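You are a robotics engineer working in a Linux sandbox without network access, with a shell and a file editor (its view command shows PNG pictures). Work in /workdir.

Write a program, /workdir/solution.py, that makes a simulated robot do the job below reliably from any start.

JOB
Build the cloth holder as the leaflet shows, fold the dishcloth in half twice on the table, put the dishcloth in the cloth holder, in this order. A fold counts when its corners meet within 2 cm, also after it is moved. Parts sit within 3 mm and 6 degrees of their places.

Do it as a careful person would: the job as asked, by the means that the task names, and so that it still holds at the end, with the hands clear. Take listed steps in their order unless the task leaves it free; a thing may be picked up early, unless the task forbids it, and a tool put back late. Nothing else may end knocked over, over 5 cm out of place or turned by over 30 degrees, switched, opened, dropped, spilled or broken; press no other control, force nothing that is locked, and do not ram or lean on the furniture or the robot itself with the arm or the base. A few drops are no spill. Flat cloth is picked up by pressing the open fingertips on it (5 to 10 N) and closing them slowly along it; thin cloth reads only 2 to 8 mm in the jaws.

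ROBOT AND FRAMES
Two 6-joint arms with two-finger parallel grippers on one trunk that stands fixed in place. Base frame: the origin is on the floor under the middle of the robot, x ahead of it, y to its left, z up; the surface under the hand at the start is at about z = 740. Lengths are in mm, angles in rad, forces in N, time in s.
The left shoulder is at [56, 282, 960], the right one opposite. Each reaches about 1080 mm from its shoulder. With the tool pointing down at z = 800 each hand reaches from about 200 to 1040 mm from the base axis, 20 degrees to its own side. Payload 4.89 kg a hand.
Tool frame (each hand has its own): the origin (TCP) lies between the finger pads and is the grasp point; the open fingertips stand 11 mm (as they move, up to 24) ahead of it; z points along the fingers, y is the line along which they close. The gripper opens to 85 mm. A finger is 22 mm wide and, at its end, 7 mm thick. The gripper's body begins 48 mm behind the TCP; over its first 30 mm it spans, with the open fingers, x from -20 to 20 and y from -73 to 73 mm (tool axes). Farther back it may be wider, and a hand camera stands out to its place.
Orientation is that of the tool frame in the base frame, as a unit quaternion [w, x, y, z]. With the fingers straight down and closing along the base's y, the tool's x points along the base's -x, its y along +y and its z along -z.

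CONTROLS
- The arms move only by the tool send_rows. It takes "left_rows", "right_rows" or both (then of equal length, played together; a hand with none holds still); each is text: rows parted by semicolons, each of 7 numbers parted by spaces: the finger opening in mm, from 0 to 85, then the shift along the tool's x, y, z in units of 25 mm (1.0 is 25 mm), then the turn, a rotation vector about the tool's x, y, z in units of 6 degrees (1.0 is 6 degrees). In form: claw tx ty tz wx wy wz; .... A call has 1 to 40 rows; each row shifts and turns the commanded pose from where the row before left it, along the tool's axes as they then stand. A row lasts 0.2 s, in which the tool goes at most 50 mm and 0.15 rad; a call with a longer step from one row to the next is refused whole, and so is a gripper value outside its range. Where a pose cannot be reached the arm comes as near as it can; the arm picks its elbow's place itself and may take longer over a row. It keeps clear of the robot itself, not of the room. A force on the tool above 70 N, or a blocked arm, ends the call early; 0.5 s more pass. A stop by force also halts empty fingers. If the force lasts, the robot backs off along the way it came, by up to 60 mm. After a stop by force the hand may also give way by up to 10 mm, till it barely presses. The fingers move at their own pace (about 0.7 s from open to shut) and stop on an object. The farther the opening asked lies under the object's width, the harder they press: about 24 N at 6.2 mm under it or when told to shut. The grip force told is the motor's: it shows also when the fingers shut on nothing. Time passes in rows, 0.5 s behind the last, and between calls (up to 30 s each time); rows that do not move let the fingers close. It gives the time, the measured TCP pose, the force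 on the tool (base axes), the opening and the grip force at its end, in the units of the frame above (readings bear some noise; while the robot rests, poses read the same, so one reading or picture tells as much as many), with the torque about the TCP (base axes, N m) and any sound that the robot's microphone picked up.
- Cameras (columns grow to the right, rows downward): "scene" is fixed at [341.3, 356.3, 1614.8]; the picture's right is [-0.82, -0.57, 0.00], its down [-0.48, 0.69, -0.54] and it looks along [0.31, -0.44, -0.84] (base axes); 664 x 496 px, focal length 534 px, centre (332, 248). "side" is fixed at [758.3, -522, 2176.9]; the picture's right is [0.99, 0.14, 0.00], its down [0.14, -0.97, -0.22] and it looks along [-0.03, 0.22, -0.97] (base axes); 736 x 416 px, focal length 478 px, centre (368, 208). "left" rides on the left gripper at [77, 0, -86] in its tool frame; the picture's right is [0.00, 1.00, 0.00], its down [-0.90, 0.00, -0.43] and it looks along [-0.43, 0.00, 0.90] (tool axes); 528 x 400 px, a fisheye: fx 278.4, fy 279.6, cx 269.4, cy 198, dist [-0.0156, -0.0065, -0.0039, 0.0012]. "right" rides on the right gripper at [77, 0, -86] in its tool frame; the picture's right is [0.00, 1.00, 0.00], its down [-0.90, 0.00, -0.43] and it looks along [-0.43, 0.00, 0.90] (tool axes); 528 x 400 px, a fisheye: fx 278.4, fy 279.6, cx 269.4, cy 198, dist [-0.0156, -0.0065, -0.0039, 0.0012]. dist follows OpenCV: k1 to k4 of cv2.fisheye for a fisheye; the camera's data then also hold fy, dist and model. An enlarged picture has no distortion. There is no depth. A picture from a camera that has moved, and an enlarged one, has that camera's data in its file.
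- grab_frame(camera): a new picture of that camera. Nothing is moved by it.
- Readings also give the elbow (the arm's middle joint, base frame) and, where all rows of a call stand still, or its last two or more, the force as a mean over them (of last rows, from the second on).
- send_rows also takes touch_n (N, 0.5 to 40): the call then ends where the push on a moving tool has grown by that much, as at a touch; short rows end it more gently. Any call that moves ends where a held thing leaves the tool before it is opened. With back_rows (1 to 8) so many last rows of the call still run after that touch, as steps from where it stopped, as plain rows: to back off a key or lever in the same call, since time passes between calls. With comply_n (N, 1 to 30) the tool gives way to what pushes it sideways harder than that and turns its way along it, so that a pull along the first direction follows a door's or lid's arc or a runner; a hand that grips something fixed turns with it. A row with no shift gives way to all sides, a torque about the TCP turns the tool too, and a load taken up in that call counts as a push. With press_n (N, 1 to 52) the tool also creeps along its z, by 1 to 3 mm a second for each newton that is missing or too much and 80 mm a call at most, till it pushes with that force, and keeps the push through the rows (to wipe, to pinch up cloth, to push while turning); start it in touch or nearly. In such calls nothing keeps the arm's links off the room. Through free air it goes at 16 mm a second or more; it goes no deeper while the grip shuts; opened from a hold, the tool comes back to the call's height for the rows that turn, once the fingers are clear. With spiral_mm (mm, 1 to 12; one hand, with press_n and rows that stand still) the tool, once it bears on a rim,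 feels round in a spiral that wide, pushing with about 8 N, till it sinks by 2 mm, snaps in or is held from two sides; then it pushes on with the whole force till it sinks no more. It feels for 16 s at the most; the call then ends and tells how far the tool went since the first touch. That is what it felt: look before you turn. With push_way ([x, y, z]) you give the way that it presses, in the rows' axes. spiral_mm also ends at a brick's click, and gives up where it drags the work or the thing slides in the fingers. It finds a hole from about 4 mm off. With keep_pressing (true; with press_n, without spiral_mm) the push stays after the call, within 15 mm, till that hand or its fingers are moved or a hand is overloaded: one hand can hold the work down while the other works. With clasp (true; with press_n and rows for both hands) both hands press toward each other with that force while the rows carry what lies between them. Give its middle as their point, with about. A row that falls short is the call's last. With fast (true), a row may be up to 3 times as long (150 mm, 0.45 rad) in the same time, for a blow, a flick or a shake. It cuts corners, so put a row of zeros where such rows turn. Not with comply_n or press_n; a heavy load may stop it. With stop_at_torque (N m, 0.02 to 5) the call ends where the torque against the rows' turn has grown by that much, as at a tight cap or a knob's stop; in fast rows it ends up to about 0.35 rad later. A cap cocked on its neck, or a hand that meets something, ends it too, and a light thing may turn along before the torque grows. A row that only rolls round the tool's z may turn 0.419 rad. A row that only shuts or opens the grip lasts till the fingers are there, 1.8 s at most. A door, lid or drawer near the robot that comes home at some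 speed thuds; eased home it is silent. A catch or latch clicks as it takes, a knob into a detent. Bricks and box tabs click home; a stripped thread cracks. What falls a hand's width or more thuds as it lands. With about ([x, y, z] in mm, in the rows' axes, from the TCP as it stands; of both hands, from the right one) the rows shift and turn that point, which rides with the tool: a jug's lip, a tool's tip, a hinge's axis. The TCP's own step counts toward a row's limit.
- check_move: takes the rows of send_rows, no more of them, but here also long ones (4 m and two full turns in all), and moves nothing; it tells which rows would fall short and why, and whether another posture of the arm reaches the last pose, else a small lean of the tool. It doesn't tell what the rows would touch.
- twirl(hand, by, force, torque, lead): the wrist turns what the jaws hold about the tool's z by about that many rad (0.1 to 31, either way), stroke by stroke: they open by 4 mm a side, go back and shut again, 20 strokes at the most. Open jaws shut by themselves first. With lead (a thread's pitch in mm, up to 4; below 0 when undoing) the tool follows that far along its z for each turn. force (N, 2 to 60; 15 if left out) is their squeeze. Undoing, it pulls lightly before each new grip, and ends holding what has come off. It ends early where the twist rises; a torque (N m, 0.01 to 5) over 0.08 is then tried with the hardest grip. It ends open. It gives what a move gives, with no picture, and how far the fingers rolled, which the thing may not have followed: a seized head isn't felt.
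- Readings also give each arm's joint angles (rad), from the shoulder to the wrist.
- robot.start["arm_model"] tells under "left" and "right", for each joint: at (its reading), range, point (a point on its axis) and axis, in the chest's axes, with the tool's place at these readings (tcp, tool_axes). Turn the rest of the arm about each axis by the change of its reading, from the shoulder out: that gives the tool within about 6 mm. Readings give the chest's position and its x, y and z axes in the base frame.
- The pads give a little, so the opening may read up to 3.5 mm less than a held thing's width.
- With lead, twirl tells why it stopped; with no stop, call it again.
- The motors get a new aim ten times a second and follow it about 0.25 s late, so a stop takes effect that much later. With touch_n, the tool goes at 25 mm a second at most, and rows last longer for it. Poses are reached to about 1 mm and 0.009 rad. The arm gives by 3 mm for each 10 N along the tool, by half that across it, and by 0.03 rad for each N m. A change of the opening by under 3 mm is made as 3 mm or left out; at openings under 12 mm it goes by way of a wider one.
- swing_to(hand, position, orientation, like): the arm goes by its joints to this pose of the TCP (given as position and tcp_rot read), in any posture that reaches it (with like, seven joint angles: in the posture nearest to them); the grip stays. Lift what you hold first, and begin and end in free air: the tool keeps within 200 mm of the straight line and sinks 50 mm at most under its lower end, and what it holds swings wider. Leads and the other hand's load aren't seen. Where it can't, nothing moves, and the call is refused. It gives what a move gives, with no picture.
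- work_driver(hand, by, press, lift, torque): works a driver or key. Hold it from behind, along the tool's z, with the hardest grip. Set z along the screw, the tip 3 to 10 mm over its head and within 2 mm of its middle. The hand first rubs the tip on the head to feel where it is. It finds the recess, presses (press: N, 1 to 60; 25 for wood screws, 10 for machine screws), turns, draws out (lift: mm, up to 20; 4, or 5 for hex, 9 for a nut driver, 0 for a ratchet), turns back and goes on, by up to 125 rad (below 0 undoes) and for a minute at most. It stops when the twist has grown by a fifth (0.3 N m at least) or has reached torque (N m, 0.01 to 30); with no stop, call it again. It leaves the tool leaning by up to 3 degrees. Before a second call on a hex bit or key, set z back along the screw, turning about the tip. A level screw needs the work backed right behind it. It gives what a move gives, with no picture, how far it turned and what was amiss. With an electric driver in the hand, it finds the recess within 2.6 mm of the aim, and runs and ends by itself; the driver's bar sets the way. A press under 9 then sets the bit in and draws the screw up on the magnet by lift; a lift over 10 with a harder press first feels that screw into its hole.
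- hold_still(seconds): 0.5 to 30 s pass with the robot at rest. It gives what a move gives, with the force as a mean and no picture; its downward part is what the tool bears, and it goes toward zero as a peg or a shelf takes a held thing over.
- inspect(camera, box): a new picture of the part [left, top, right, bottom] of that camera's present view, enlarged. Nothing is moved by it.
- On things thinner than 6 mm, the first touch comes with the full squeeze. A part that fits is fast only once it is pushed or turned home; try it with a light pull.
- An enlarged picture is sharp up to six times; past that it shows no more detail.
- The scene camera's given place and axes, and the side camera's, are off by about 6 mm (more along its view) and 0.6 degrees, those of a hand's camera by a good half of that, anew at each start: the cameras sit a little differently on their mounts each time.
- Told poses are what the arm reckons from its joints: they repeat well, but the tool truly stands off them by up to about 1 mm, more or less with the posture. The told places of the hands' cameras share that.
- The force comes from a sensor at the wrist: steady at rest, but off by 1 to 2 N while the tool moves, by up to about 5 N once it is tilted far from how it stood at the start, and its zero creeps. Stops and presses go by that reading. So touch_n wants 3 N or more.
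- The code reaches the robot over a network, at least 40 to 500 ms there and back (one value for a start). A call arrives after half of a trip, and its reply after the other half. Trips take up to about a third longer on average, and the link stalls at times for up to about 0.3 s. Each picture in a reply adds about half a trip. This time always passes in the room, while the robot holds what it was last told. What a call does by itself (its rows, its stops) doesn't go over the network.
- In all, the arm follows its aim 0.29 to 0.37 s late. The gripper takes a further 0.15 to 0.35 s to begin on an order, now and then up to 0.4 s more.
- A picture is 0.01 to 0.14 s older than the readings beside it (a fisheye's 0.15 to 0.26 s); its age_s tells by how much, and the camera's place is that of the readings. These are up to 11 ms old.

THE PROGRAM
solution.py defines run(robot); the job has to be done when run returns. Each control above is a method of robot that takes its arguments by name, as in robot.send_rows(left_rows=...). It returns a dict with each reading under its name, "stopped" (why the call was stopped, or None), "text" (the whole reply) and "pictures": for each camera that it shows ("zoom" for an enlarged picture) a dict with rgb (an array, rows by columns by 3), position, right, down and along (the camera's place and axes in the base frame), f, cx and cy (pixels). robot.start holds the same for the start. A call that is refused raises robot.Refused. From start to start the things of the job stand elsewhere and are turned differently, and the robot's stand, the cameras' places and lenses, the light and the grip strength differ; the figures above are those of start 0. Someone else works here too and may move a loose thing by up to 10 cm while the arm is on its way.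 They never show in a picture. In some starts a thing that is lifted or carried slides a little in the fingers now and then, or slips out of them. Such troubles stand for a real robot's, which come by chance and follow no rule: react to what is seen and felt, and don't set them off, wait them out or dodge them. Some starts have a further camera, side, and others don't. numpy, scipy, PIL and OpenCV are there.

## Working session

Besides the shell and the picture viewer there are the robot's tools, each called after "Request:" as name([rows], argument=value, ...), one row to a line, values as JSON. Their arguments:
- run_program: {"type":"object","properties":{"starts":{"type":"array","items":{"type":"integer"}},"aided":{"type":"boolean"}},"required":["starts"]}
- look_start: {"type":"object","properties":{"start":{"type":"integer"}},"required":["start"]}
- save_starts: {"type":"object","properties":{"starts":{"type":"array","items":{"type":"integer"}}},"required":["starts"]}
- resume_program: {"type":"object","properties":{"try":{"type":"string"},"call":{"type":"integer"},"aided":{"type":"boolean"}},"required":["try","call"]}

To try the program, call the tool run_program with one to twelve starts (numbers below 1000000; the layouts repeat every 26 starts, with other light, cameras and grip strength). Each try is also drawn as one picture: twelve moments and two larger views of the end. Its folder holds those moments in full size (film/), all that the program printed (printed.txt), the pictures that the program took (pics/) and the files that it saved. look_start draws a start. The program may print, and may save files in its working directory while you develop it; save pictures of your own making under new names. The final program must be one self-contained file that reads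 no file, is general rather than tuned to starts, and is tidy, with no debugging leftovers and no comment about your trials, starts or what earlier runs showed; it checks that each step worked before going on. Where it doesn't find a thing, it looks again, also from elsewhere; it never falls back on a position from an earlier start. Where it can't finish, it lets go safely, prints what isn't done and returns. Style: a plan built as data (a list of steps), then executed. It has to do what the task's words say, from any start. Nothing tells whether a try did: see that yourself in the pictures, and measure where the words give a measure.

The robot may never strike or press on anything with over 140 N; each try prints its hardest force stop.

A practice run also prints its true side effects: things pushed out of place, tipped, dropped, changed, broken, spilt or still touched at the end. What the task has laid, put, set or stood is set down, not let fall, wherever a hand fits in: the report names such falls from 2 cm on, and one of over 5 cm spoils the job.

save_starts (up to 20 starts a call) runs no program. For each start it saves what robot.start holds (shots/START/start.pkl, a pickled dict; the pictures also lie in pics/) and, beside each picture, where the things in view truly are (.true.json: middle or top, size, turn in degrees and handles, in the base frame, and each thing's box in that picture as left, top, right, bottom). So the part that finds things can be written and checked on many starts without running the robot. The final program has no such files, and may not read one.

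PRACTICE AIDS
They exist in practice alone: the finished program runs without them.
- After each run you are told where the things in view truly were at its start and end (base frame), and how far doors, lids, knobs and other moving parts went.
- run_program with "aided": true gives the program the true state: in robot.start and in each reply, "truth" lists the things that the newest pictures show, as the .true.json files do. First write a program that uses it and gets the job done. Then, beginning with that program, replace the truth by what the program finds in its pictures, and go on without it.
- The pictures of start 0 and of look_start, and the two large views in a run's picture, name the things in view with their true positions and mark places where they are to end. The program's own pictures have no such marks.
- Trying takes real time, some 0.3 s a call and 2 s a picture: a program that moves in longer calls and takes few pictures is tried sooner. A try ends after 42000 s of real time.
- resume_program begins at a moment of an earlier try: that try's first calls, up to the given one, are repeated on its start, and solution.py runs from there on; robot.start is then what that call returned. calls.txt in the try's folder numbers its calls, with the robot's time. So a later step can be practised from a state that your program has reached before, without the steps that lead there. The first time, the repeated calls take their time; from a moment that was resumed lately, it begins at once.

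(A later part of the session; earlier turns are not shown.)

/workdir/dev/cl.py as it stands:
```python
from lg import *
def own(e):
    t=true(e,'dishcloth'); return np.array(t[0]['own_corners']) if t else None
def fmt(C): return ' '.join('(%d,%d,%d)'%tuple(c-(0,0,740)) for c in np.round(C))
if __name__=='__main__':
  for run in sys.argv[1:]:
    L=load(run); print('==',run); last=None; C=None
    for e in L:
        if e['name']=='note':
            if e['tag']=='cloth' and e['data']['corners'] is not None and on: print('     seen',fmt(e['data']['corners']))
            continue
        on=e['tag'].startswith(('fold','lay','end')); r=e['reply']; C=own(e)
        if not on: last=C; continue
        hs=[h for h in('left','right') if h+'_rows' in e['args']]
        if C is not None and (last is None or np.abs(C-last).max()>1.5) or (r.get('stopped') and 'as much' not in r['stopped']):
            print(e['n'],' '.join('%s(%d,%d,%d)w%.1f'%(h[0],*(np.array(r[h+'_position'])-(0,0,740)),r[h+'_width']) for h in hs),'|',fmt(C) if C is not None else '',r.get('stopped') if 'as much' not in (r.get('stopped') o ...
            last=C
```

Request:
run_program(starts=[52,53,55,56,57,58,59,60], aided=true)

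```text
start 52: the program ran to its end; ended at 850 s after 350 calls; force stops 0; side effects: none; picture: runs/029_start52/film.png
truly, at the start (base frame, mm): cloth holder middle [757.0, 80.0, 754.0], turned -110.0 degrees; corner post middle [640.0, -364.0, 784.0], turned -89.0 degrees; corner post middle [700.0, -363.0, 784.0], turned -89.0 degrees; corner post middle [760.0, -362.0, 784.0], turned -89.0 degrees; corner post middle [820.0, -361.0, 784.0], turned -89.0 degrees; holder rail middle [685.0, -599.0, 754.0], turned 52.0 degrees; holder rail middle [732.0, -478.0, 757.0], turned -89.0 degrees; holder rail middle [731.0, -423.0, 757.0], turned -89.0 degrees; dishcloth middle [756.0, -130.0, 748.0], its own corners [[605.0, 18.0, 783.0], [600.0, -272.0, 745.0], [903.0, -280.0, 743.0], [896.0, 17.0, 743.0]], 99% lying open; table top [945.0, -140.0, 740.0], turned 90.0 degrees; cloth holder top [757.0, 80.0, 754.0], turned -110.0 degrees; rail board middle [731.0, -448.0, 750.0], turned -89.0 degrees
truly, at the end (base frame, mm): cloth holder middle [702.0, 183.0, 754.0], turned -88.0 degrees; corner post middle [802.0, 290.0, 788.0], turned -87.0 degrees; corner post middle [594.0, 283.0, 788.0], turned -88.0 degrees; corner post middle [810.0, 83.0, 788.0], turned -89.0 degrees; corner post middle [602.0, 75.0, 788.0], turned -89.0 degrees; holder rail middle [806.0, 187.0, 815.0], turned 2.0 degrees; holder rail middle [706.0, 79.0, 801.0], turned -88.0 degrees; holder rail middle [699.0, 287.0, 801.0], turned -88.0 degrees; dishcloth middle [685.0, 181.0, 768.0], its own corners [[611.0, 113.0, 774.0], [623.0, 111.0, 757.0], [621.0, 104.0, 762.0], [614.0, 103.0, 767.0]], 27% lying open; table top [945.0, -140.0, 740.0], turned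 90.0 degrees; cloth holder top [702.0, 183.0, 754.0], turned -88.0 degrees; rail board middle [732.0, -448.0, 750.0], turned -89.0 degrees
put on the back rail: a move was stopped in row 12 (right hand): the held thing left the tool; the commanded pose is now the measured one
wall 1467

start 53: the program ran to its end; ended at 694 s after 301 calls; force stops 0; side effects: none; picture: runs/029_start53/film.png
truly, at the start (base frame, mm): cloth holder middle [753.0, 256.0, 754.0], turned -85.0 degrees; corner post middle [588.0, -252.0, 784.0], turned -92.0 degrees; corner post middle [648.0, -254.0, 784.0], turned -92.0 degrees; corner post middle [708.0, -256.0, 784.0], turned -92.0 degrees; corner post middle [768.0, -258.0, 784.0], turned -92.0 degrees; holder rail middle [672.0, -425.0, 757.0], turned -92.0 degrees; holder rail middle [674.0, -370.0, 757.0], turned -92.0 degrees; holder rail middle [676.0, -315.0, 757.0], turned -92.0 degrees; dishcloth middle [706.0, -31.0, 743.0], its own corners [[551.0, 127.0, 743.0], [548.0, -175.0, 745.0], [852.0, -183.0, 743.0], [854.0, 119.0, 743.0]], 100% lying open; table top [895.0, -40.0, 740.0], turned 90.0 degrees; cloth holder top [753.0, 256.0, 754.0], turned -85.0 degrees; rail board middle [675.0, -340.0, 750.0], turned -92.0 degrees; red t-shirt middle [795.0, 666.0, 742.0], its own corners (two of the hem, then the upper outer ends) [[628.0, 435.0, 742.0], [961.0, 435.0, 742.0], [1047.0, 781.0, 743.0], [543.0, 781.0, 743.0]], the middle of its top edge [795.0, 869.0, 742.0], 100% lying open
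truly, at the end (base frame, mm): cloth holder middle [658.0, 290.0, 754.0], turned -87.0 degrees; corner post middle [756.0, 399.0, 788.0], turned -92.0 degrees; corner post middle [548.0, 388.0, 788.0], turned -92.0 degrees; corner post middle [768.0, 192.0, 788.0], turned -92.0 degrees; corner post middle [560.0, 181.0, 788.0], turned -92.0 degrees; holder rail middle [762.0, 296.0, 815.0], turned -177.0 degrees; holder rail middle [664.0, 186.0, 801.0], turned -87.0 degrees; holder rail middle [652.0, 394.0, 801.0], turned -87.0 degrees; dishcloth middle [637.0, 286.0, 769.0], its own corners [[568.0, 220.0, 778.0], [604.0, 232.0, 757.0], [566.0, 214.0, 757.0], [569.0, 212.0, 764.0]], 26% lying open; table top [895.0, -40.0, 740.0], turned 90.0 degrees; cloth holder top [658.0, 290.0, 754.0], turned -87.0 degrees; red t-shirt middle [795.0, 666.0, 742.0], its own corners (two of the hem, then the upper outer ends) [[629.0, 435.0, 742.0], [961.0, 434.0, 742.0], [1047.0, 781.0, 743.0], [543.0, 781.0, 743.0]], the middle of its top edge [795.0, 869.0, 742.0], 100% lying open
wall 1322

start 55: the program ran to its end; ended at 627 s after 256 calls; force stops 0; side effects: dishcloth is still touched; picture: runs/029_start55/film.png
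truly, at the start (base frame, mm): cloth holder middle [562.0, 319.0, 754.0], turned -105.0 degrees; corner post middle [482.0, -218.0, 784.0], turned -88.0 degrees; corner post middle [542.0, -216.0, 784.0], turned -88.0 degrees; corner post middle [602.0, -213.0, 784.0], turned -88.0 degrees; corner post middle [661.0, -211.0, 784.0], turned -88.0 degrees; holder rail middle [578.0, -384.0, 757.0], turned -88.0 degrees; holder rail middle [576.0, -329.0, 757.0], turned -88.0 degrees; holder rail middle [570.0, -259.0, 757.0], turned 86.0 degrees; dishcloth middle [606.0, 19.0, 743.0], its own corners [[451.0, 177.0, 743.0], [448.0, -125.0, 745.0], [752.0, -133.0, 743.0], [754.0, 169.0, 743.0]], 100% lying open; table top [795.0, 10.0, 740.0], turned 90.0 degrees; cloth holder top [562.0, 319.0, 754.0], turned -105.0 degrees; rail board middle [575.0, -299.0, 750.0], turned -88.0 degrees; cloth holder leaflet middle [923.0, 28.0, 873.0], turned -87.0 degrees; red t-shirt middle [695.0, 716.0, 742.0], its own corners (two of the hem, then the upper outer ends) [[528.0, 485.0, 742.0], [861.0, 485.0, 742.0], [947.0, 831.0, 743.0], [443.0, 831.0, 743.0]], the middle of its top edge [695.0, 919.0, 742.0], 100% lying open
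truly, at the end (base frame, mm): cloth holder middle [544.0, 339.0, 754.0], turned -91.0 degrees; corner post middle [650.0, 441.0, 788.0], turned -88.0 degrees; corner post middle [441.0, 445.0, 788.0], turned -88.0 degrees; corner post middle [645.0, 234.0, 788.0], turned -87.0 degrees; corner post middle [437.0, 237.0, 788.0], turned -88.0 degrees; holder rail middle [648.0, 338.0, 815.0], turned 179.0 degrees; holder rail middle [541.0, 235.0, 801.0], turned -91.0 degrees; holder rail middle [545.0, 444.0, 801.0], turned 89.0 degrees; dishcloth middle [526.0, 336.0, 770.0], its own corners [[453.0, 278.0, 797.0], [458.0, 268.0, 757.0], [455.0, 262.0, 776.0], [453.0, 262.0, 783.0]], 26% lying open; table top [795.0, 10.0, 740.0], turned 90.0 degrees; cloth holder top [544.0, 339.0, 754.0], turned -91.0 degrees
lay it into the holder: a hand did not reach its place
lay it into the holder: a hand did not reach its place
lay it into the holder: a hand did not reach its place
lay it into the holder: a hand did not reach its place
lay it into the holder: a hand did not reach its place
lay it into the holder: a hand did not reach its place
lay it into the holder: a hand did not reach its place
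lay it into the holder: a hand did not reach its place
Not done: lay it into the holder; take the hands clear
wall 1267

start 56: the program ran to its end; ended at 606 s after 280 calls; force stops 0; side effects: none; picture: runs/029_start56/film.png
truly, at the start (base frame, mm): cloth holder middle [652.0, 245.0, 754.0], turned -92.0 degrees; corner post middle [505.0, -255.0, 784.0], turned -90.0 degrees; corner post middle [565.0, -255.0, 784.0], turned -90.0 degrees; corner post middle [625.0, -255.0, 784.0], turned -90.0 degrees; corner post middle [685.0, -255.0, 784.0], turned -90.0 degrees; holder rail middle [598.0, -509.0, 747.0], turned 73.0 degrees; holder rail middle [595.0, -370.0, 757.0], turned -90.0 degrees; holder rail middle [538.0, -298.0, 757.0], turned 91.0 degrees; dishcloth middle [606.0, -31.0, 743.0], its own corners [[451.0, 128.0, 743.0], [448.0, -174.0, 745.0], [752.0, -183.0, 743.0], [754.0, 119.0, 745.0]], 100% lying open; table top [795.0, -40.0, 740.0], turned 90.0 degrees; cloth holder top [652.0, 245.0, 754.0], turned -92.0 degrees; rail board middle [595.0, -340.0, 750.0], turned -90.0 degrees
truly, at the end (base frame, mm): cloth holder middle [544.0, 286.0, 754.0], turned -87.0 degrees; corner post middle [641.0, 396.0, 788.0], turned -101.0 degrees; corner post middle [434.0, 384.0, 788.0], turned -89.0 degrees; corner post middle [653.0, 188.0, 788.0], turned -98.0 degrees; corner post middle [446.0, 176.0, 788.0], turned -89.0 degrees; holder rail middle [648.0, 292.0, 815.0], turned 3.0 degrees; holder rail middle [550.0, 182.0, 801.0], turned -87.0 degrees; holder rail middle [538.0, 390.0, 801.0], turned 93.0 degrees; dishcloth middle [533.0, 285.0, 767.0], its own corners [[458.0, 221.0, 774.0], [467.0, 212.0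, 757.0], [464.0, 206.0, 763.0], [463.0, 212.0, 768.0]], 27% lying open; table top [795.0, -40.0, 740.0], turned 90.0 degrees; cloth holder top [544.0, 286.0, 754.0], turned -87.0 degrees; red t-shirt middle [695.0, 667.0, 742.0], its own corners (two of the hem, then the upper outer ends) [[529.0, 435.0, 742.0], [861.0, 435.0, 742.0], [947.0, 781.0, 743.0], [442.0, 781.0, 743.0]], the middle of its top edge [695.0, 869.0, 742.0], 100% lying open; rail board middle [595.0, -340.0, 750.0], turned -90.0 degrees
set the back left post: no post stands in the socket
wall 1291

start 57: the program ran to its end; ended at 585 s after 263 calls; force stops 0; side effects: none; picture: runs/029_start57/film.png
truly, at the start (base frame, mm): cloth holder middle [629.0, 216.0, 754.0], turned -74.0 degrees; corner post middle [555.0, -305.0, 784.0], turned -90.0 degrees; corner post middle [615.0, -305.0, 784.0], turned -90.0 degrees; corner post middle [675.0, -305.0, 784.0], turned -90.0 degrees; corner post middle [735.0, -305.0, 784.0], turned -90.0 degrees; holder rail middle [588.0, -518.0, 755.0], turned 59.0 degrees; holder rail middle [645.0, -420.0, 757.0], turned -90.0 degrees; holder rail middle [645.0, -365.0, 757.0], turned -90.0 degrees; dishcloth middle [655.0, -81.0, 743.0], its own corners [[497.0, 74.0, 743.0], [499.0, -225.0, 745.0], [802.0, -232.0, 743.0], [800.0, 70.0, 743.0]], 100% lying open; table top [845.0, -90.0, 740.0], turned 90.0 degrees; cloth holder top [629.0, 216.0, 754.0], turned -74.0 degrees; rail board middle [645.0, -390.0, 750.0], turned -90.0 degrees
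truly, at the end (base frame, mm): cloth holder middle [607.0, 239.0, 754.0], turned -87.0 degrees; corner post middle [707.0, 347.0, 788.0], turned -90.0 degrees; corner post middle [499.0, 338.0, 788.0], turned -90.0 degrees; corner post middle [716.0, 140.0, 788.0], turned -90.0 degrees; corner post middle [508.0, 130.0, 788.0], turned -90.0 degrees; holder rail middle [712.0, 243.0, 815.0], turned 3.0 degrees; holder rail middle [612.0, 134.0, 801.0], turned -87.0 degrees; holder rail middle [602.0, 343.0, 801.0], turned -87.0 degrees; dishcloth middle [591.0, 233.0, 768.0], its own corners [[520.0, 166.0, 774.0], [523.0, 163.0, 757.0], [523.0, 157.0, 762.0], [525.0, 154.0, 768.0]], 26% lying open; table top [845.0, -90.0, 740.0], turned 90.0 degrees; cloth holder top [607.0, 239.0, 754.0], turned -87.0 degrees; red t-shirt middle [745.0, 616.0, 742.0], its own corners (two of the hem, then the upper outer ends) [[579.0, 385.0, 742.0], [911.0, 385.0, 742.0], [997.0, 731.0, 743.0], [493.0, 731.0, 743.0]], the middle of its top edge [745.0, 819.0, 742.0], 100% lying open; rail board middle [645.0, -390.0, 750.0], turned -90.0 degrees
wall 1097

start 58: the program ran to its end; ended at 658 s after 301 calls; force stops 0; side effects: none; picture: runs/029_start58/film.png
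truly, at the start (base frame, mm): cloth holder middle [657.0, 115.0, 754.0], turned -79.0 degrees; corner post middle [530.0, -303.0, 784.0], turned -91.0 degrees; corner post middle [590.0, -304.0, 784.0], turned -91.0 degrees; corner post middle [650.0, -305.0, 784.0], turned -91.0 degrees; corner post middle [710.0, -306.0, 784.0], turned -91.0 degrees; holder rail middle [559.0, -481.0, 757.0], turned 84.0 degrees; holder rail middle [618.0, -420.0, 757.0], turned -91.0 degrees; holder rail middle [619.0, -365.0, 757.0], turned -91.0 degrees; dishcloth middle [656.0, -79.0, 749.0], its own corners [[505.0, 72.0, 743.0], [498.0, -219.0, 745.0], [801.0, -230.0, 743.0], [803.0, 63.0, 770.0]], 100% lying open; table top [845.0, -90.0, 740.0], turned 90.0 degrees; cloth holder top [657.0, 115.0, 754.0], turned -79.0 degrees; rail board middle [619.0, -390.0, 750.0], turned -91.0 degrees
truly, at the end (base frame, mm): cloth holder middle [594.0, 240.0, 754.0], turned -93.0 degrees; corner post middle [703.0, 339.0, 788.0], turned -82.0 degrees; corner post middle [495.0, 349.0, 788.0], turned -90.0 degrees; corner post middle [693.0, 131.0, 788.0], turned -91.0 degrees; corner post middle [485.0, 141.0, 788.0], turned -91.0 degrees; holder rail middle [698.0, 235.0, 815.0], turned -3.0 degrees; holder rail middle [589.0, 136.0, 801.0], turned -93.0 degrees; holder rail middle [599.0, 344.0, 801.0], turned -93.0 degrees; dishcloth middle [580.0, 240.0, 768.0], its own corners [[506.0, 176.0, 774.0], [509.0, 176.0, 757.0], [506.0, 169.0, 762.0], [508.0, 167.0, 768.0]], 27% lying open; table top [845.0, -90.0, 740.0], turned 90.0 degrees; cloth holder top [594.0, 240.0, 754.0], turned -93.0 degrees; red t-shirt middle [745.0, 617.0, 742.0], its own corners (two of the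 hem, then the upper outer ends) [[578.0, 385.0, 742.0], [911.0, 385.0, 742.0], [997.0, 731.0, 743.0], [492.0, 731.0, 743.0]], the middle of its top edge [745.0, 819.0, 742.0], 100% lying open; rail board middle [619.0, -390.0, 750.0], turned -91.0 degrees
put on the right rail: a move was stopped in row 6 (right hand): the held thing left the tool; the commanded pose is now the measured one
wall 1195

start 59: the program ran to its end; ended at 713 s after 300 calls; force stops 0; side effects: none; picture: runs/029_start59/film.png
truly, at the start (base frame, mm): cloth holder middle [769.0, 314.0, 755.0], turned -68.0 degrees; corner post middle [663.0, -203.0, 784.0], turned -93.0 degrees; corner post middle [723.0, -206.0, 784.0], turned -93.0 degrees; corner post middle [783.0, -209.0, 784.0], turned -93.0 degrees; corner post middle [843.0, -211.0, 784.0], turned -93.0 degrees; holder rail middle [720.0, -462.0, 753.0], turned -152.0 degrees; holder rail middle [747.0, -322.0, 757.0], turned -93.0 degrees; holder rail middle [731.0, -247.0, 757.0], turned -98.0 degrees; dishcloth middle [755.0, 19.0, 743.0], its own corners [[601.0, 178.0, 743.0], [598.0, -124.0, 745.0], [902.0, -133.0, 743.0], [902.0, 170.0, 743.0]], 100% lying open; table top [945.0, 10.0, 740.0], turned 90.0 degrees; cloth holder top [769.0, 314.0, 755.0], turned -68.0 degrees; rail board middle [749.0, -292.0, 750.0], turned -93.0 degrees
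truly, at the end (base frame, mm): cloth holder middle [703.0, 342.0, 754.0], turned -88.0 degrees; corner post middle [802.0, 450.0, 788.0], turned -92.0 degrees; corner post middle [595.0, 442.0, 788.0], turned -93.0 degrees; corner post middle [811.0, 243.0, 788.0], turned -94.0 degrees; corner post middle [603.0, 234.0, 788.0], turned -93.0 degrees; holder rail middle [806.0, 346.0, 815.0], turned -178.0 degrees; holder rail middle [707.0, 239.0, 801.0], turned -88.0 degrees; holder rail middle [699.0, 447.0, 801.0], turned -88.0 degrees; dishcloth middle [681.0, 337.0, 768.0], its own corners [[607.0, 273.0, 774.0], [612.0, 267.0, 757.0], [610.0, 261.0, 762.0], [610.0, 264.0, 768.0]], 26% lying open; table top [945.0, 10.0, 740.0], turned 90.0 degrees; cloth holder top [703.0, 342.0, 754.0], turned -88.0 degrees
wall 1350

start 60: the program ran to its end; ended at 620 s after 267 calls; force stops 0; side effects: none; picture: runs/029_start60/film.png
truly, at the start (base frame, mm): cloth holder middle [639.0, 201.0, 754.0], turned -94.0 degrees; corner post middle [544.0, -308.0, 784.0], turned -91.0 degrees; corner post middle [604.0, -309.0, 784.0], turned -91.0 degrees; corner post middle [664.0, -310.0, 784.0], turned -91.0 degrees; corner post middle [724.0, -310.0, 784.0], turned -91.0 degrees; holder rail middle [559.0, -545.0, 754.0], turned 41.0 degrees; holder rail middle [632.0, -424.0, 757.0], turned -91.0 degrees; holder rail middle [633.0, -369.0, 757.0], turned -91.0 degrees; dishcloth middle [656.0, -81.0, 743.0], its own corners [[501.0, 77.0, 743.0], [498.0, -225.0, 745.0], [802.0, -233.0, 743.0], [804.0, 69.0, 743.0]], 100% lying open; table top [845.0, -90.0, 740.0], turned 90.0 degrees; cloth holder top [639.0, 201.0, 754.0], turned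 -94.0 degrees; rail board middle [632.0, -394.0, 750.0], turned -91.0 degrees
truly, at the end (base frame, mm): cloth holder middle [604.0, 240.0, 754.0], turned -88.0 degrees; corner post middle [704.0, 347.0, 788.0], turned -91.0 degrees; corner post middle [497.0, 341.0, 788.0], turned -91.0 degrees; corner post middle [711.0, 140.0, 788.0], turned -90.0 degrees; corner post middle [503.0, 133.0, 788.0], turned -91.0 degrees; holder rail middle [708.0, 244.0, 815.0], turned 2.0 degrees; holder rail middle [607.0, 137.0, 801.0], turned -88.0 degrees; holder rail middle [601.0, 345.0, 801.0], turned -88.0 degrees; dishcloth middle [588.0, 237.0, 767.0], its own corners [[521.0, 169.0, 774.0], [521.0, 167.0, 757.0], [518.0, 160.0, 763.0], [523.0, 156.0, 767.0]], 27% lying open; table top [845.0, -90.0, 740.0], turned 90.0 degrees; cloth holder top [604.0, 240.0, 754.0], turned -88.0 degrees; red t-shirt middle [745.0, 616.0, 742.0], its own corners (two of the hem, then the upper outer ends) [[578.0, 385.0, 742.0], [911.0, 385.0, 742.0], [997.0, 731.0, 743.0], [493.0, 731.0, 743.0]], the middle of its top edge [745.0, 819.0, 742.0], 100% lying open; rail board middle [632.0, -394.0, 750.0], turned -91.0 degrees
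wall 1182
```

```bash
cd /workdir/dev && python3 cl.py 029_start53 029_start55 029_start52 | cut -c1-200; python3 lg.py 029_start55 236 246 a | cut -c1-330
```

```text
== 029_start53
     seen (551,129,5) (548,-173,5) (856,-181,5) (856,125,5)
253 r(542,-30,19)w70.9 | (500,120,3) (499,-183,5) (803,-188,3) (804,112,3) 
     seen (498,118,5) (499,-185,5) (807,-187,5) (806,116,5)
259 l(788,91,27)w8.3 r(787,-163,27)w7.6 | (519,120,3) (518,-182,5) (792,-187,3) (791,110,6) 
260 l(534,85,37)w4.3 r(552,-163,38)w6.5 | (519,120,3) (518,-182,5) (571,-187,20) (547,104,23) 
261 l(534,85,37)w30.2 r(552,-163,38)w30.2 | (519,120,3) (518,-182,5) (576,-173,26) (523,103,35) 
262 l(482,86,104)w30.2 r(500,-164,104)w30.2 | (519,120,3) (518,-182,4) (524,-190,18) (513,105,12) 
     seen (512,105,14) (525,-190,14) (675,-192,14) (669,116,14)
     seen (511,105,14) (524,-190,14) (675,-192,14) (669,117,14)
270 r(584,91,29)w7.6 | (538,121,17) (517,-164,4) (523,-171,18) (522,111,29) 
271 r(588,-132,46)w6.8 | (530,-112,44) (517,-163,4) (522,-171,14) (528,-163,38) 
272 r(588,-132,46)w34.9 | (531,-159,37) (517,-163,4) (522,-171,14) (526,-168,27) 
273 r(591,-183,112)w34.9 | (531,-164,24) (517,-163,3) (521,-171,10) (524,-170,16) 
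     seen (524,-15,25) (530,-166,25) (677,-151,25) (665,-17,25)
     seen (524,-15,25) (530,-166,25) (677,-152,25) (665,-18,25)
283 r(546,-26,30)w71.3 | (474,-99,21) (466,-97,-11) (466,-106,1) (469,-105,8) 
285 r(586,-22,235)w70.9 | (473,-99,18) (466,-97,-12) (466,-106,0) (469,-105,7) 
     seen (475,50,25) (472,-100,25) (623,-93,25) (614,41,25)
292 l(492,-46,27)w70.6 | (474,-100,19) (471,-97,-18) (468,-105,-4) (471,-105,5) 
293 l(491,-46,29)w13.0 | (488,-100,50) (480,-85,-7) (473,-91,-3) (470,-96,11) 
294 l(713,277,218)w12.2 | (714,223,239) (716,239,171) (698,234,186) (698,227,200) 
295 l(591,270,47)w12.2 | (591,217,68) (604,233,17) (576,227,17) (575,219,31) 
296 l(605,271,61)w50.4 | (579,222,55) (604,232,17) (573,225,21) (573,220,37) 
297 l(555,268,92)w50.4 | (568,220,38) (604,232,17) (566,214,17) (569,212,24) 
     seen (571,355,37) (563,215,37) (721,226,37) (715,359,37)
== 029_start55
     seen (455,181,5) (446,-123,5) (754,-133,5) (754,172,5)
196 r(436,17,19)w70.0 | (394,170,3) (395,-132,5) (699,-136,3) (698,164,3) 
     seen (392,170,5) (392,-133,5) (700,-137,5) (699,167,5)
202 l(682,142,27)w8.4 r(683,-112,26)w8.0 | (412,170,3) (414,-132,5) (688,-135,3) (685,162,6) 
203 l(428,138,39)w3.8 r(446,-113,39)w3.8 | (412,170,3) (414,-132,5) (462,-136,22) (441,158,23) 
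204 l(428,138,39)w30.1 r(446,-113,38)w30.1 | (412,170,3) (414,-132,5) (464,-125,34) (418,155,37) 
205 l(376,137,104)w30.1 r(393,-112,105)w30.1 | (412,170,3) (414,-132,4) (416,-137,15) (408,159,13) 
     seen (407,160,14) (414,-138,14) (569,-143,14) (564,166,14)
     seen (408,159,14) (414,-138,14) (569,-142,14) (564,166,14)
213 r(480,143,29)w10.5 | (431,175,25) (411,-112,4) (413,-117,15) (424,167,42) 
214 r(480,-79,46)w8.0 | (430,-42,53) (411,-112,4) (413,-117,14) (426,-96,66) 
215 r(480,-79,46)w34.6 | (418,-59,55) (411,-112,4) (412,-117,12) (417,-119,25) 
216 r(482,-132,112)w34.6 | (417,-108,22) (411,-112,3) (412,-117,9) (414,-120,14) 
     seen (420,40,25) (414,-108,25) (561,-102,25) (555,32,25)
     seen (420,40,25) (414,-108,25) (561,-103,25) (555,32,25)
226 r(439,25,31)w70.0 | (372,-49,16) (370,-53,-7) (369,-59,0) (370,-61,6) 
228 r(480,24,235)w70.0 | (371,-49,15) (370,-53,-9) (369,-59,-1) (370,-61,5) 
     seen (367,97,25) (368,-49,25) (516,-38,25) (505,95,25)
235 l(385,4,28)w12.9 | (382,-47,48) (378,-42,0) (373,-51,8) (372,-56,16) 
236 l(601,323,218)w12.2 | (600,273,242) (595,275,190) (590,266,198) (589,262,206) 
237 l(598,323,220)w12.2 | (597,273,244) (591,276,192) (586,267,200) (586,262,208) 
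238 l(477,324,48)w12.2 | (476,275,73) (471,276,22) (466,267,29) (465,263,36) 
239 l(491,324,63)w50.4 | (466,275,58) (463,277,27) (459,271,34) (459,268,39) 
240 l(465,325,79)w50.0 | (453,278,57) (458,268,17) (455,262,37) (453,262,43) 
== 029_start52
     seen (605,30,5) (599,-269,5) (906,-281,5) (909,23,5)
303 r(588,-136,19)w70.4 | (547,15,3) (547,-287,5) (851,-289,3) (850,10,3) 
     seen (545,17,5) (545,-287,5) (853,-289,5) (853,13,5)
309 l(834,-11,27)w8.2 r(834,-264,27)w6.5 | (565,17,3) (565,-286,5) (836,-288,3) (838,8,5) 
310 l(581,-14,37)w4.4 r(598,-266,38)w4.4 | (566,17,3) (565,-286,5) (614,-291,20) (594,5,21) 
311 l(581,-14,37)w30.3 r(598,-266,37)w30.3 | (565,17,3) (565,-286,5) (617,-280,34) (572,2,34) 
312 l(529,-15,103)w30.3 r(546,-266,103)w30.3 | (565,17,3) (565,-286,4) (568,-292,14) (561,4,12) 
     seen (560,5,14) (567,-291,14) (720,-296,14) (717,13,14)
     seen (560,6,14) (568,-291,14) (720,-295,14) (717,13,14)
320 r(634,-9,29)w8.5 | (584,23,22) (562,-266,4) (565,-271,15) (570,11,33) 
321 r(634,-234,45)w6.8 | (570,-212,41) (562,-266,4) (565,-271,12) (572,-268,35) 
322 r(634,-234,45)w34.7 | (569,-222,51) (562,-266,4) (565,-271,12) (569,-271,24) 
323 r(635,-285,112)w34.7 | (572,-267,23) (562,-266,3) (565,-271,9) (566,-272,14) 
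     seen (570,-115,25) (569,-268,25) (715,-259,25) (711,-124,25)
     seen (570,-115,25) (569,-268,25) (716,-260,25) (711,-124,25)
333 r(591,-134,29)w70.7 | (524,-212,21) (518,-210,-7) (519,-216,1) (521,-217,8) 
335 r(632,-133,235)w70.0 | (522,-211,17) (518,-210,-9) (519,-216,-1) (520,-217,6) 
     seen (521,-60,25) (520,-210,25) (670,-203,25) (661,-68,25)
341 l(537,-155,27)w70.4 | (522,-211,17) (519,-209,-11) (519,-216,-2) (520,-217,5) 
342 l(538,-155,29)w13.6 | (536,-209,50) (529,-194,-1) (522,-205,7) (521,-210,13) 
343 l(756,170,217)w13.3 | (757,116,237) (751,130,187) (745,119,196) (745,114,202) 
344 l(636,165,46)w13.3 | (637,111,66) (633,123,17) (628,112,23) (625,109,29) 
345 l(650,165,59)w49.6 | (627,112,50) (628,120,21) (625,112,28) (621,113,33) 
346 l(601,163,92)w49.6 | (611,113,34) (623,111,17) (621,104,22) (614,103,27) 
     seen (617,253,37) (609,111,37) (776,116,37) (761,253,37)
236 lay it into the ho send 596.6 l[601.6 323.2 958.5] w12.2 F[ 3.3 -0.1  1.1] | dishcloth[623, 333, 907] yNone tNone 
237 lay it into the ho send 597.9 l[598.  323.9 960.2] w12.2 F[3.3 0.1 0.6] | dishcloth[620, 334, 909] yNone tNone 
238 lay it into the ho send 602.5 l[477.2 324.3 788.8] w12.2 F[3.8 0.4 2.8] | dishcloth[528, 335, 771] yNone tNone 
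239 lay it into the ho send 604.6 l[491.5 324.6 803. ] w50.4 F[ 3.3 -0.1  1.5] | dishcloth[529, 335, 772] yNone tNone 
240 lay it into the ho send 606.8 l[465.8 325.5 819.7] w50.0 F[ 3.6 -0.1  1.2] | dishcloth[526, 336, 770] yNone tNone {'left hand out of reach, approached as far as the arm can': "row 6 (row 6: the arm would meet the robot's body; short by 4.0 mm and 0.0 rad)"}
241 lay it into the ho send 608.1 l[465.9 325.4 819.7] w50.0 F[3.8 0.  1.1] | {'left hand out of reach, approached as far as the arm can': "row 1 (row 1: the arm would meet the robot's body; short by 18.0 mm and 0.0 rad)"}
242 lay it into the ho send 609.4 l[465.9 325.4 819.7] w50.0 F[ 3.7 -0.2  1.4] | {'left hand out of reach, approached as far as the arm can': "row 1 (row 1: the arm would meet the robot's body; short by 35.0 mm and 0.0 rad)"}
243 lay it into the ho send 610.7 l[465.9 325.4 819.7] w50.0 F[ 3.7 -0.2  1.1] | {'left hand out of reach, approached as far as the arm can': "row 1 (row 1: the arm would meet the robot's body; short by 18.0 mm and 0.0 rad)"}
244 lay it into the ho send 612.0 l[465.9 325.4 819.7] w50.0 F[ 3.7 -0.1  1. ] | {'left hand out of reach, approached as far as the arm can': "row 1 (row 1: the arm would meet the robot's body; short by 35.0 mm and 0.0 rad)"}
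245 lay it into the ho send 613.2 l[465.9 325.4 819.7] w50.0 F[ 3.8 -0.3  1.1] | {'left hand out of reach, approached as far as the arm can': "row 1 (row 1: the arm would meet the robot's body; short by 18.0 mm and 0.0 rad)"}
246 lay it into the ho send 614.5 l[465.9 325.4 819.7] w50.0 F[ 3.7 -0.3  1.3] | {'left hand out of reach, approached as far as the arm can': "row 1 (row 1: the arm would meet the robot's body; short by 35.0 mm and 0.0 rad)"}
```

```bash
cd /workdir/dev && for r in 56 57 58 59 60; do python3 cl.py 029_start$r | tail -9| cut -c1-200; echo; done; python3 lg.py 029_start56 30 75 | sed "s/{'stopped.*as much.*/T/" | cut -c1-200
```

```text
262 r(452,-27,30)w70.3 | (386,-100,22) (381,-108,1) (379,-111,7) (385,-106,13) 
     seen (382,45,25) (381,-102,25) (532,-89,25) (523,45,25)
271 l(387,-48,20)w18.9 | (378,-96,27) (372,-105,7) (371,-109,16) (378,-104,20) 
272 l(601,275,235)w9.2 | (604,227,250) (576,237,206) (575,229,209) (590,222,228) 
273 l(599,273,220)w9.2 | (602,225,236) (573,235,192) (573,227,196) (587,220,214) 
274 l(478,266,46)w9.2 | (479,219,61) (467,215,24) (467,207,34) (468,213,41) 
275 l(491,268,60)w50.0 | (470,220,57) (468,214,26) (466,207,36) (467,214,44) 
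276 l(442,265,92)w50.0 | (458,221,34) (467,212,17) (464,206,23) (463,212,28) 
     seen (468,357,37) (456,218,37) (616,228,37) (612,362,37)

246 r(494,-77,31)w71.2 | (427,-151,21) (421,-155,-4) (421,-159,4) (425,-160,11) 
248 r(535,-76,236)w70.8 | (425,-151,19) (422,-154,-6) (421,-159,2) (425,-159,9) 
     seen (424,-3,25) (423,-151,25) (574,-141,25) (566,-8,25)
255 l(440,-96,29)w12.8 | (440,-149,51) (421,-138,-1) (420,-148,24) (427,-158,32) 
256 l(664,225,217)w12.5 | (667,172,237) (644,185,190) (644,175,207) (657,161,219) 
257 l(542,219,46)w12.5 | (542,165,66) (526,175,17) (525,166,39) (531,156,46) 
258 l(556,220,60)w50.5 | (531,167,59) (526,174,21) (525,165,32) (528,161,42) 
259 l(506,217,92)w50.5 | (520,166,34) (523,163,17) (523,157,22) (525,154,28) 
     seen (523,299,37) (518,162,37) (676,172,37) (670,308,37)

286 r(536,-70,235)w70.3 | (426,-149,19) (418,-148,-9) (417,-154,1) (423,-155,8) 
     seen (426,1,25) (424,-148,25) (575,-140,25) (565,-6,25)
292 l(440,-93,26)w70.0 | (426,-149,19) (420,-147,-13) (419,-153,-4) (423,-155,6) 
293 l(441,-94,28)w11.5 | (441,-149,43) (426,-133,-1) (423,-143,3) (428,-153,22) 
294 l(646,223,219)w11.5 | (645,169,236) (632,185,188) (626,175,195) (632,164,215) 
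295 l(527,228,46)w11.5 | (525,175,61) (515,187,17) (511,177,21) (511,170,40) 
296 l(541,227,60)w50.4 | (515,176,49) (514,187,18) (510,178,21) (511,174,34) 
297 l(490,230,91)w49.9 | (506,176,34) (509,176,17) (506,169,22) (508,167,28) 
     seen (517,317,37) (504,173,37) (660,176,37) (662,311,37)

     seen (524,101,25) (522,-43,25) (670,-37,25) (667,97,25)
290 l(541,11,26)w70.5 | (523,-42,19) (521,-48,-11) (519,-52,0) (523,-49,7) 
291 l(535,11,23)w16.8 | (527,-41,43) (516,-35,-11) (511,-42,0) (515,-48,23) 
292 l(760,330,226)w12.5 | (757,278,251) (740,288,198) (738,277,205) (745,268,228) 
293 l(757,329,220)w12.5 | (755,277,245) (737,287,192) (735,277,200) (743,268,222) 
294 l(636,325,47)w12.5 | (633,273,71) (618,280,17) (614,273,25) (621,264,50) 
295 l(650,326,60)w49.6 | (623,272,63) (618,281,19) (613,275,25) (617,269,48) 
296 l(600,324,93)w49.6 | (607,273,34) (612,267,17) (610,261,22) (610,264,28) 
     seen (613,411,37) (604,272,37) (764,276,37) (760,412,37)

252 r(534,-71,235)w70.0 | (425,-150,19) (419,-153,-9) (418,-158,1) (424,-162,8) 
     seen (423,-2,25) (424,-149,25) (573,-140,25) (558,-5,25)
258 l(440,-95,26)w70.3 | (425,-150,20) (420,-152,-11) (418,-158,0) (425,-162,7) 
259 l(440,-95,27)w14.8 | (441,-150,42) (426,-137,-2) (421,-147,8) (427,-158,21) 
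260 l(661,227,219)w14.3 | (666,173,237) (650,183,190) (646,174,199) (653,163,213) 
261 l(537,222,46)w14.3 | (541,168,62) (528,176,17) (522,169,26) (528,159,39) 
262 l(552,223,59)w50.4 | (533,171,56) (526,178,19) (521,170,25) (526,163,35) 
263 l(502,221,91)w50.4 | (521,169,34) (521,167,17) (518,160,23) (523,156,27) 
     seen (519,312,37) (519,167,37) (673,177,37) (665,314,37)

36 slide the base cle send 76.7 l[455.3 393.4 781.1] w22.9 F[ 1.1 -3.3  1.6] | holder[554, 292, 754] y-89.0 t0 
40 slide the base cle send 82.8 r[630.8  61.2 799.7] w85.1 F[ 0.6 -0.5  0.2] | {'stopped': 'stopped in row 4 (right hand): the held thing left the tool; the commanded pose is now the measured one'}
73 set the back left  send 154.1 l[ 506.1 -253.4  793. ] w14.1 F[ 0.1 -0.9  0.2] | post[505, -254, 784] y-90.0 t0 
74 set the back left  send 159.4 l[669.4 398.5 838.5] w14.1 F[ 0.1 -0.7 -0.3] | post[669, 398, 830] y-106.0 t0 
75 set the back left  send 160.3 l[667.3 399.  835.1] w14.1 F[ 0.2 -0.4  0. ] | post[667, 399, 827] y-106.0 t0 
```

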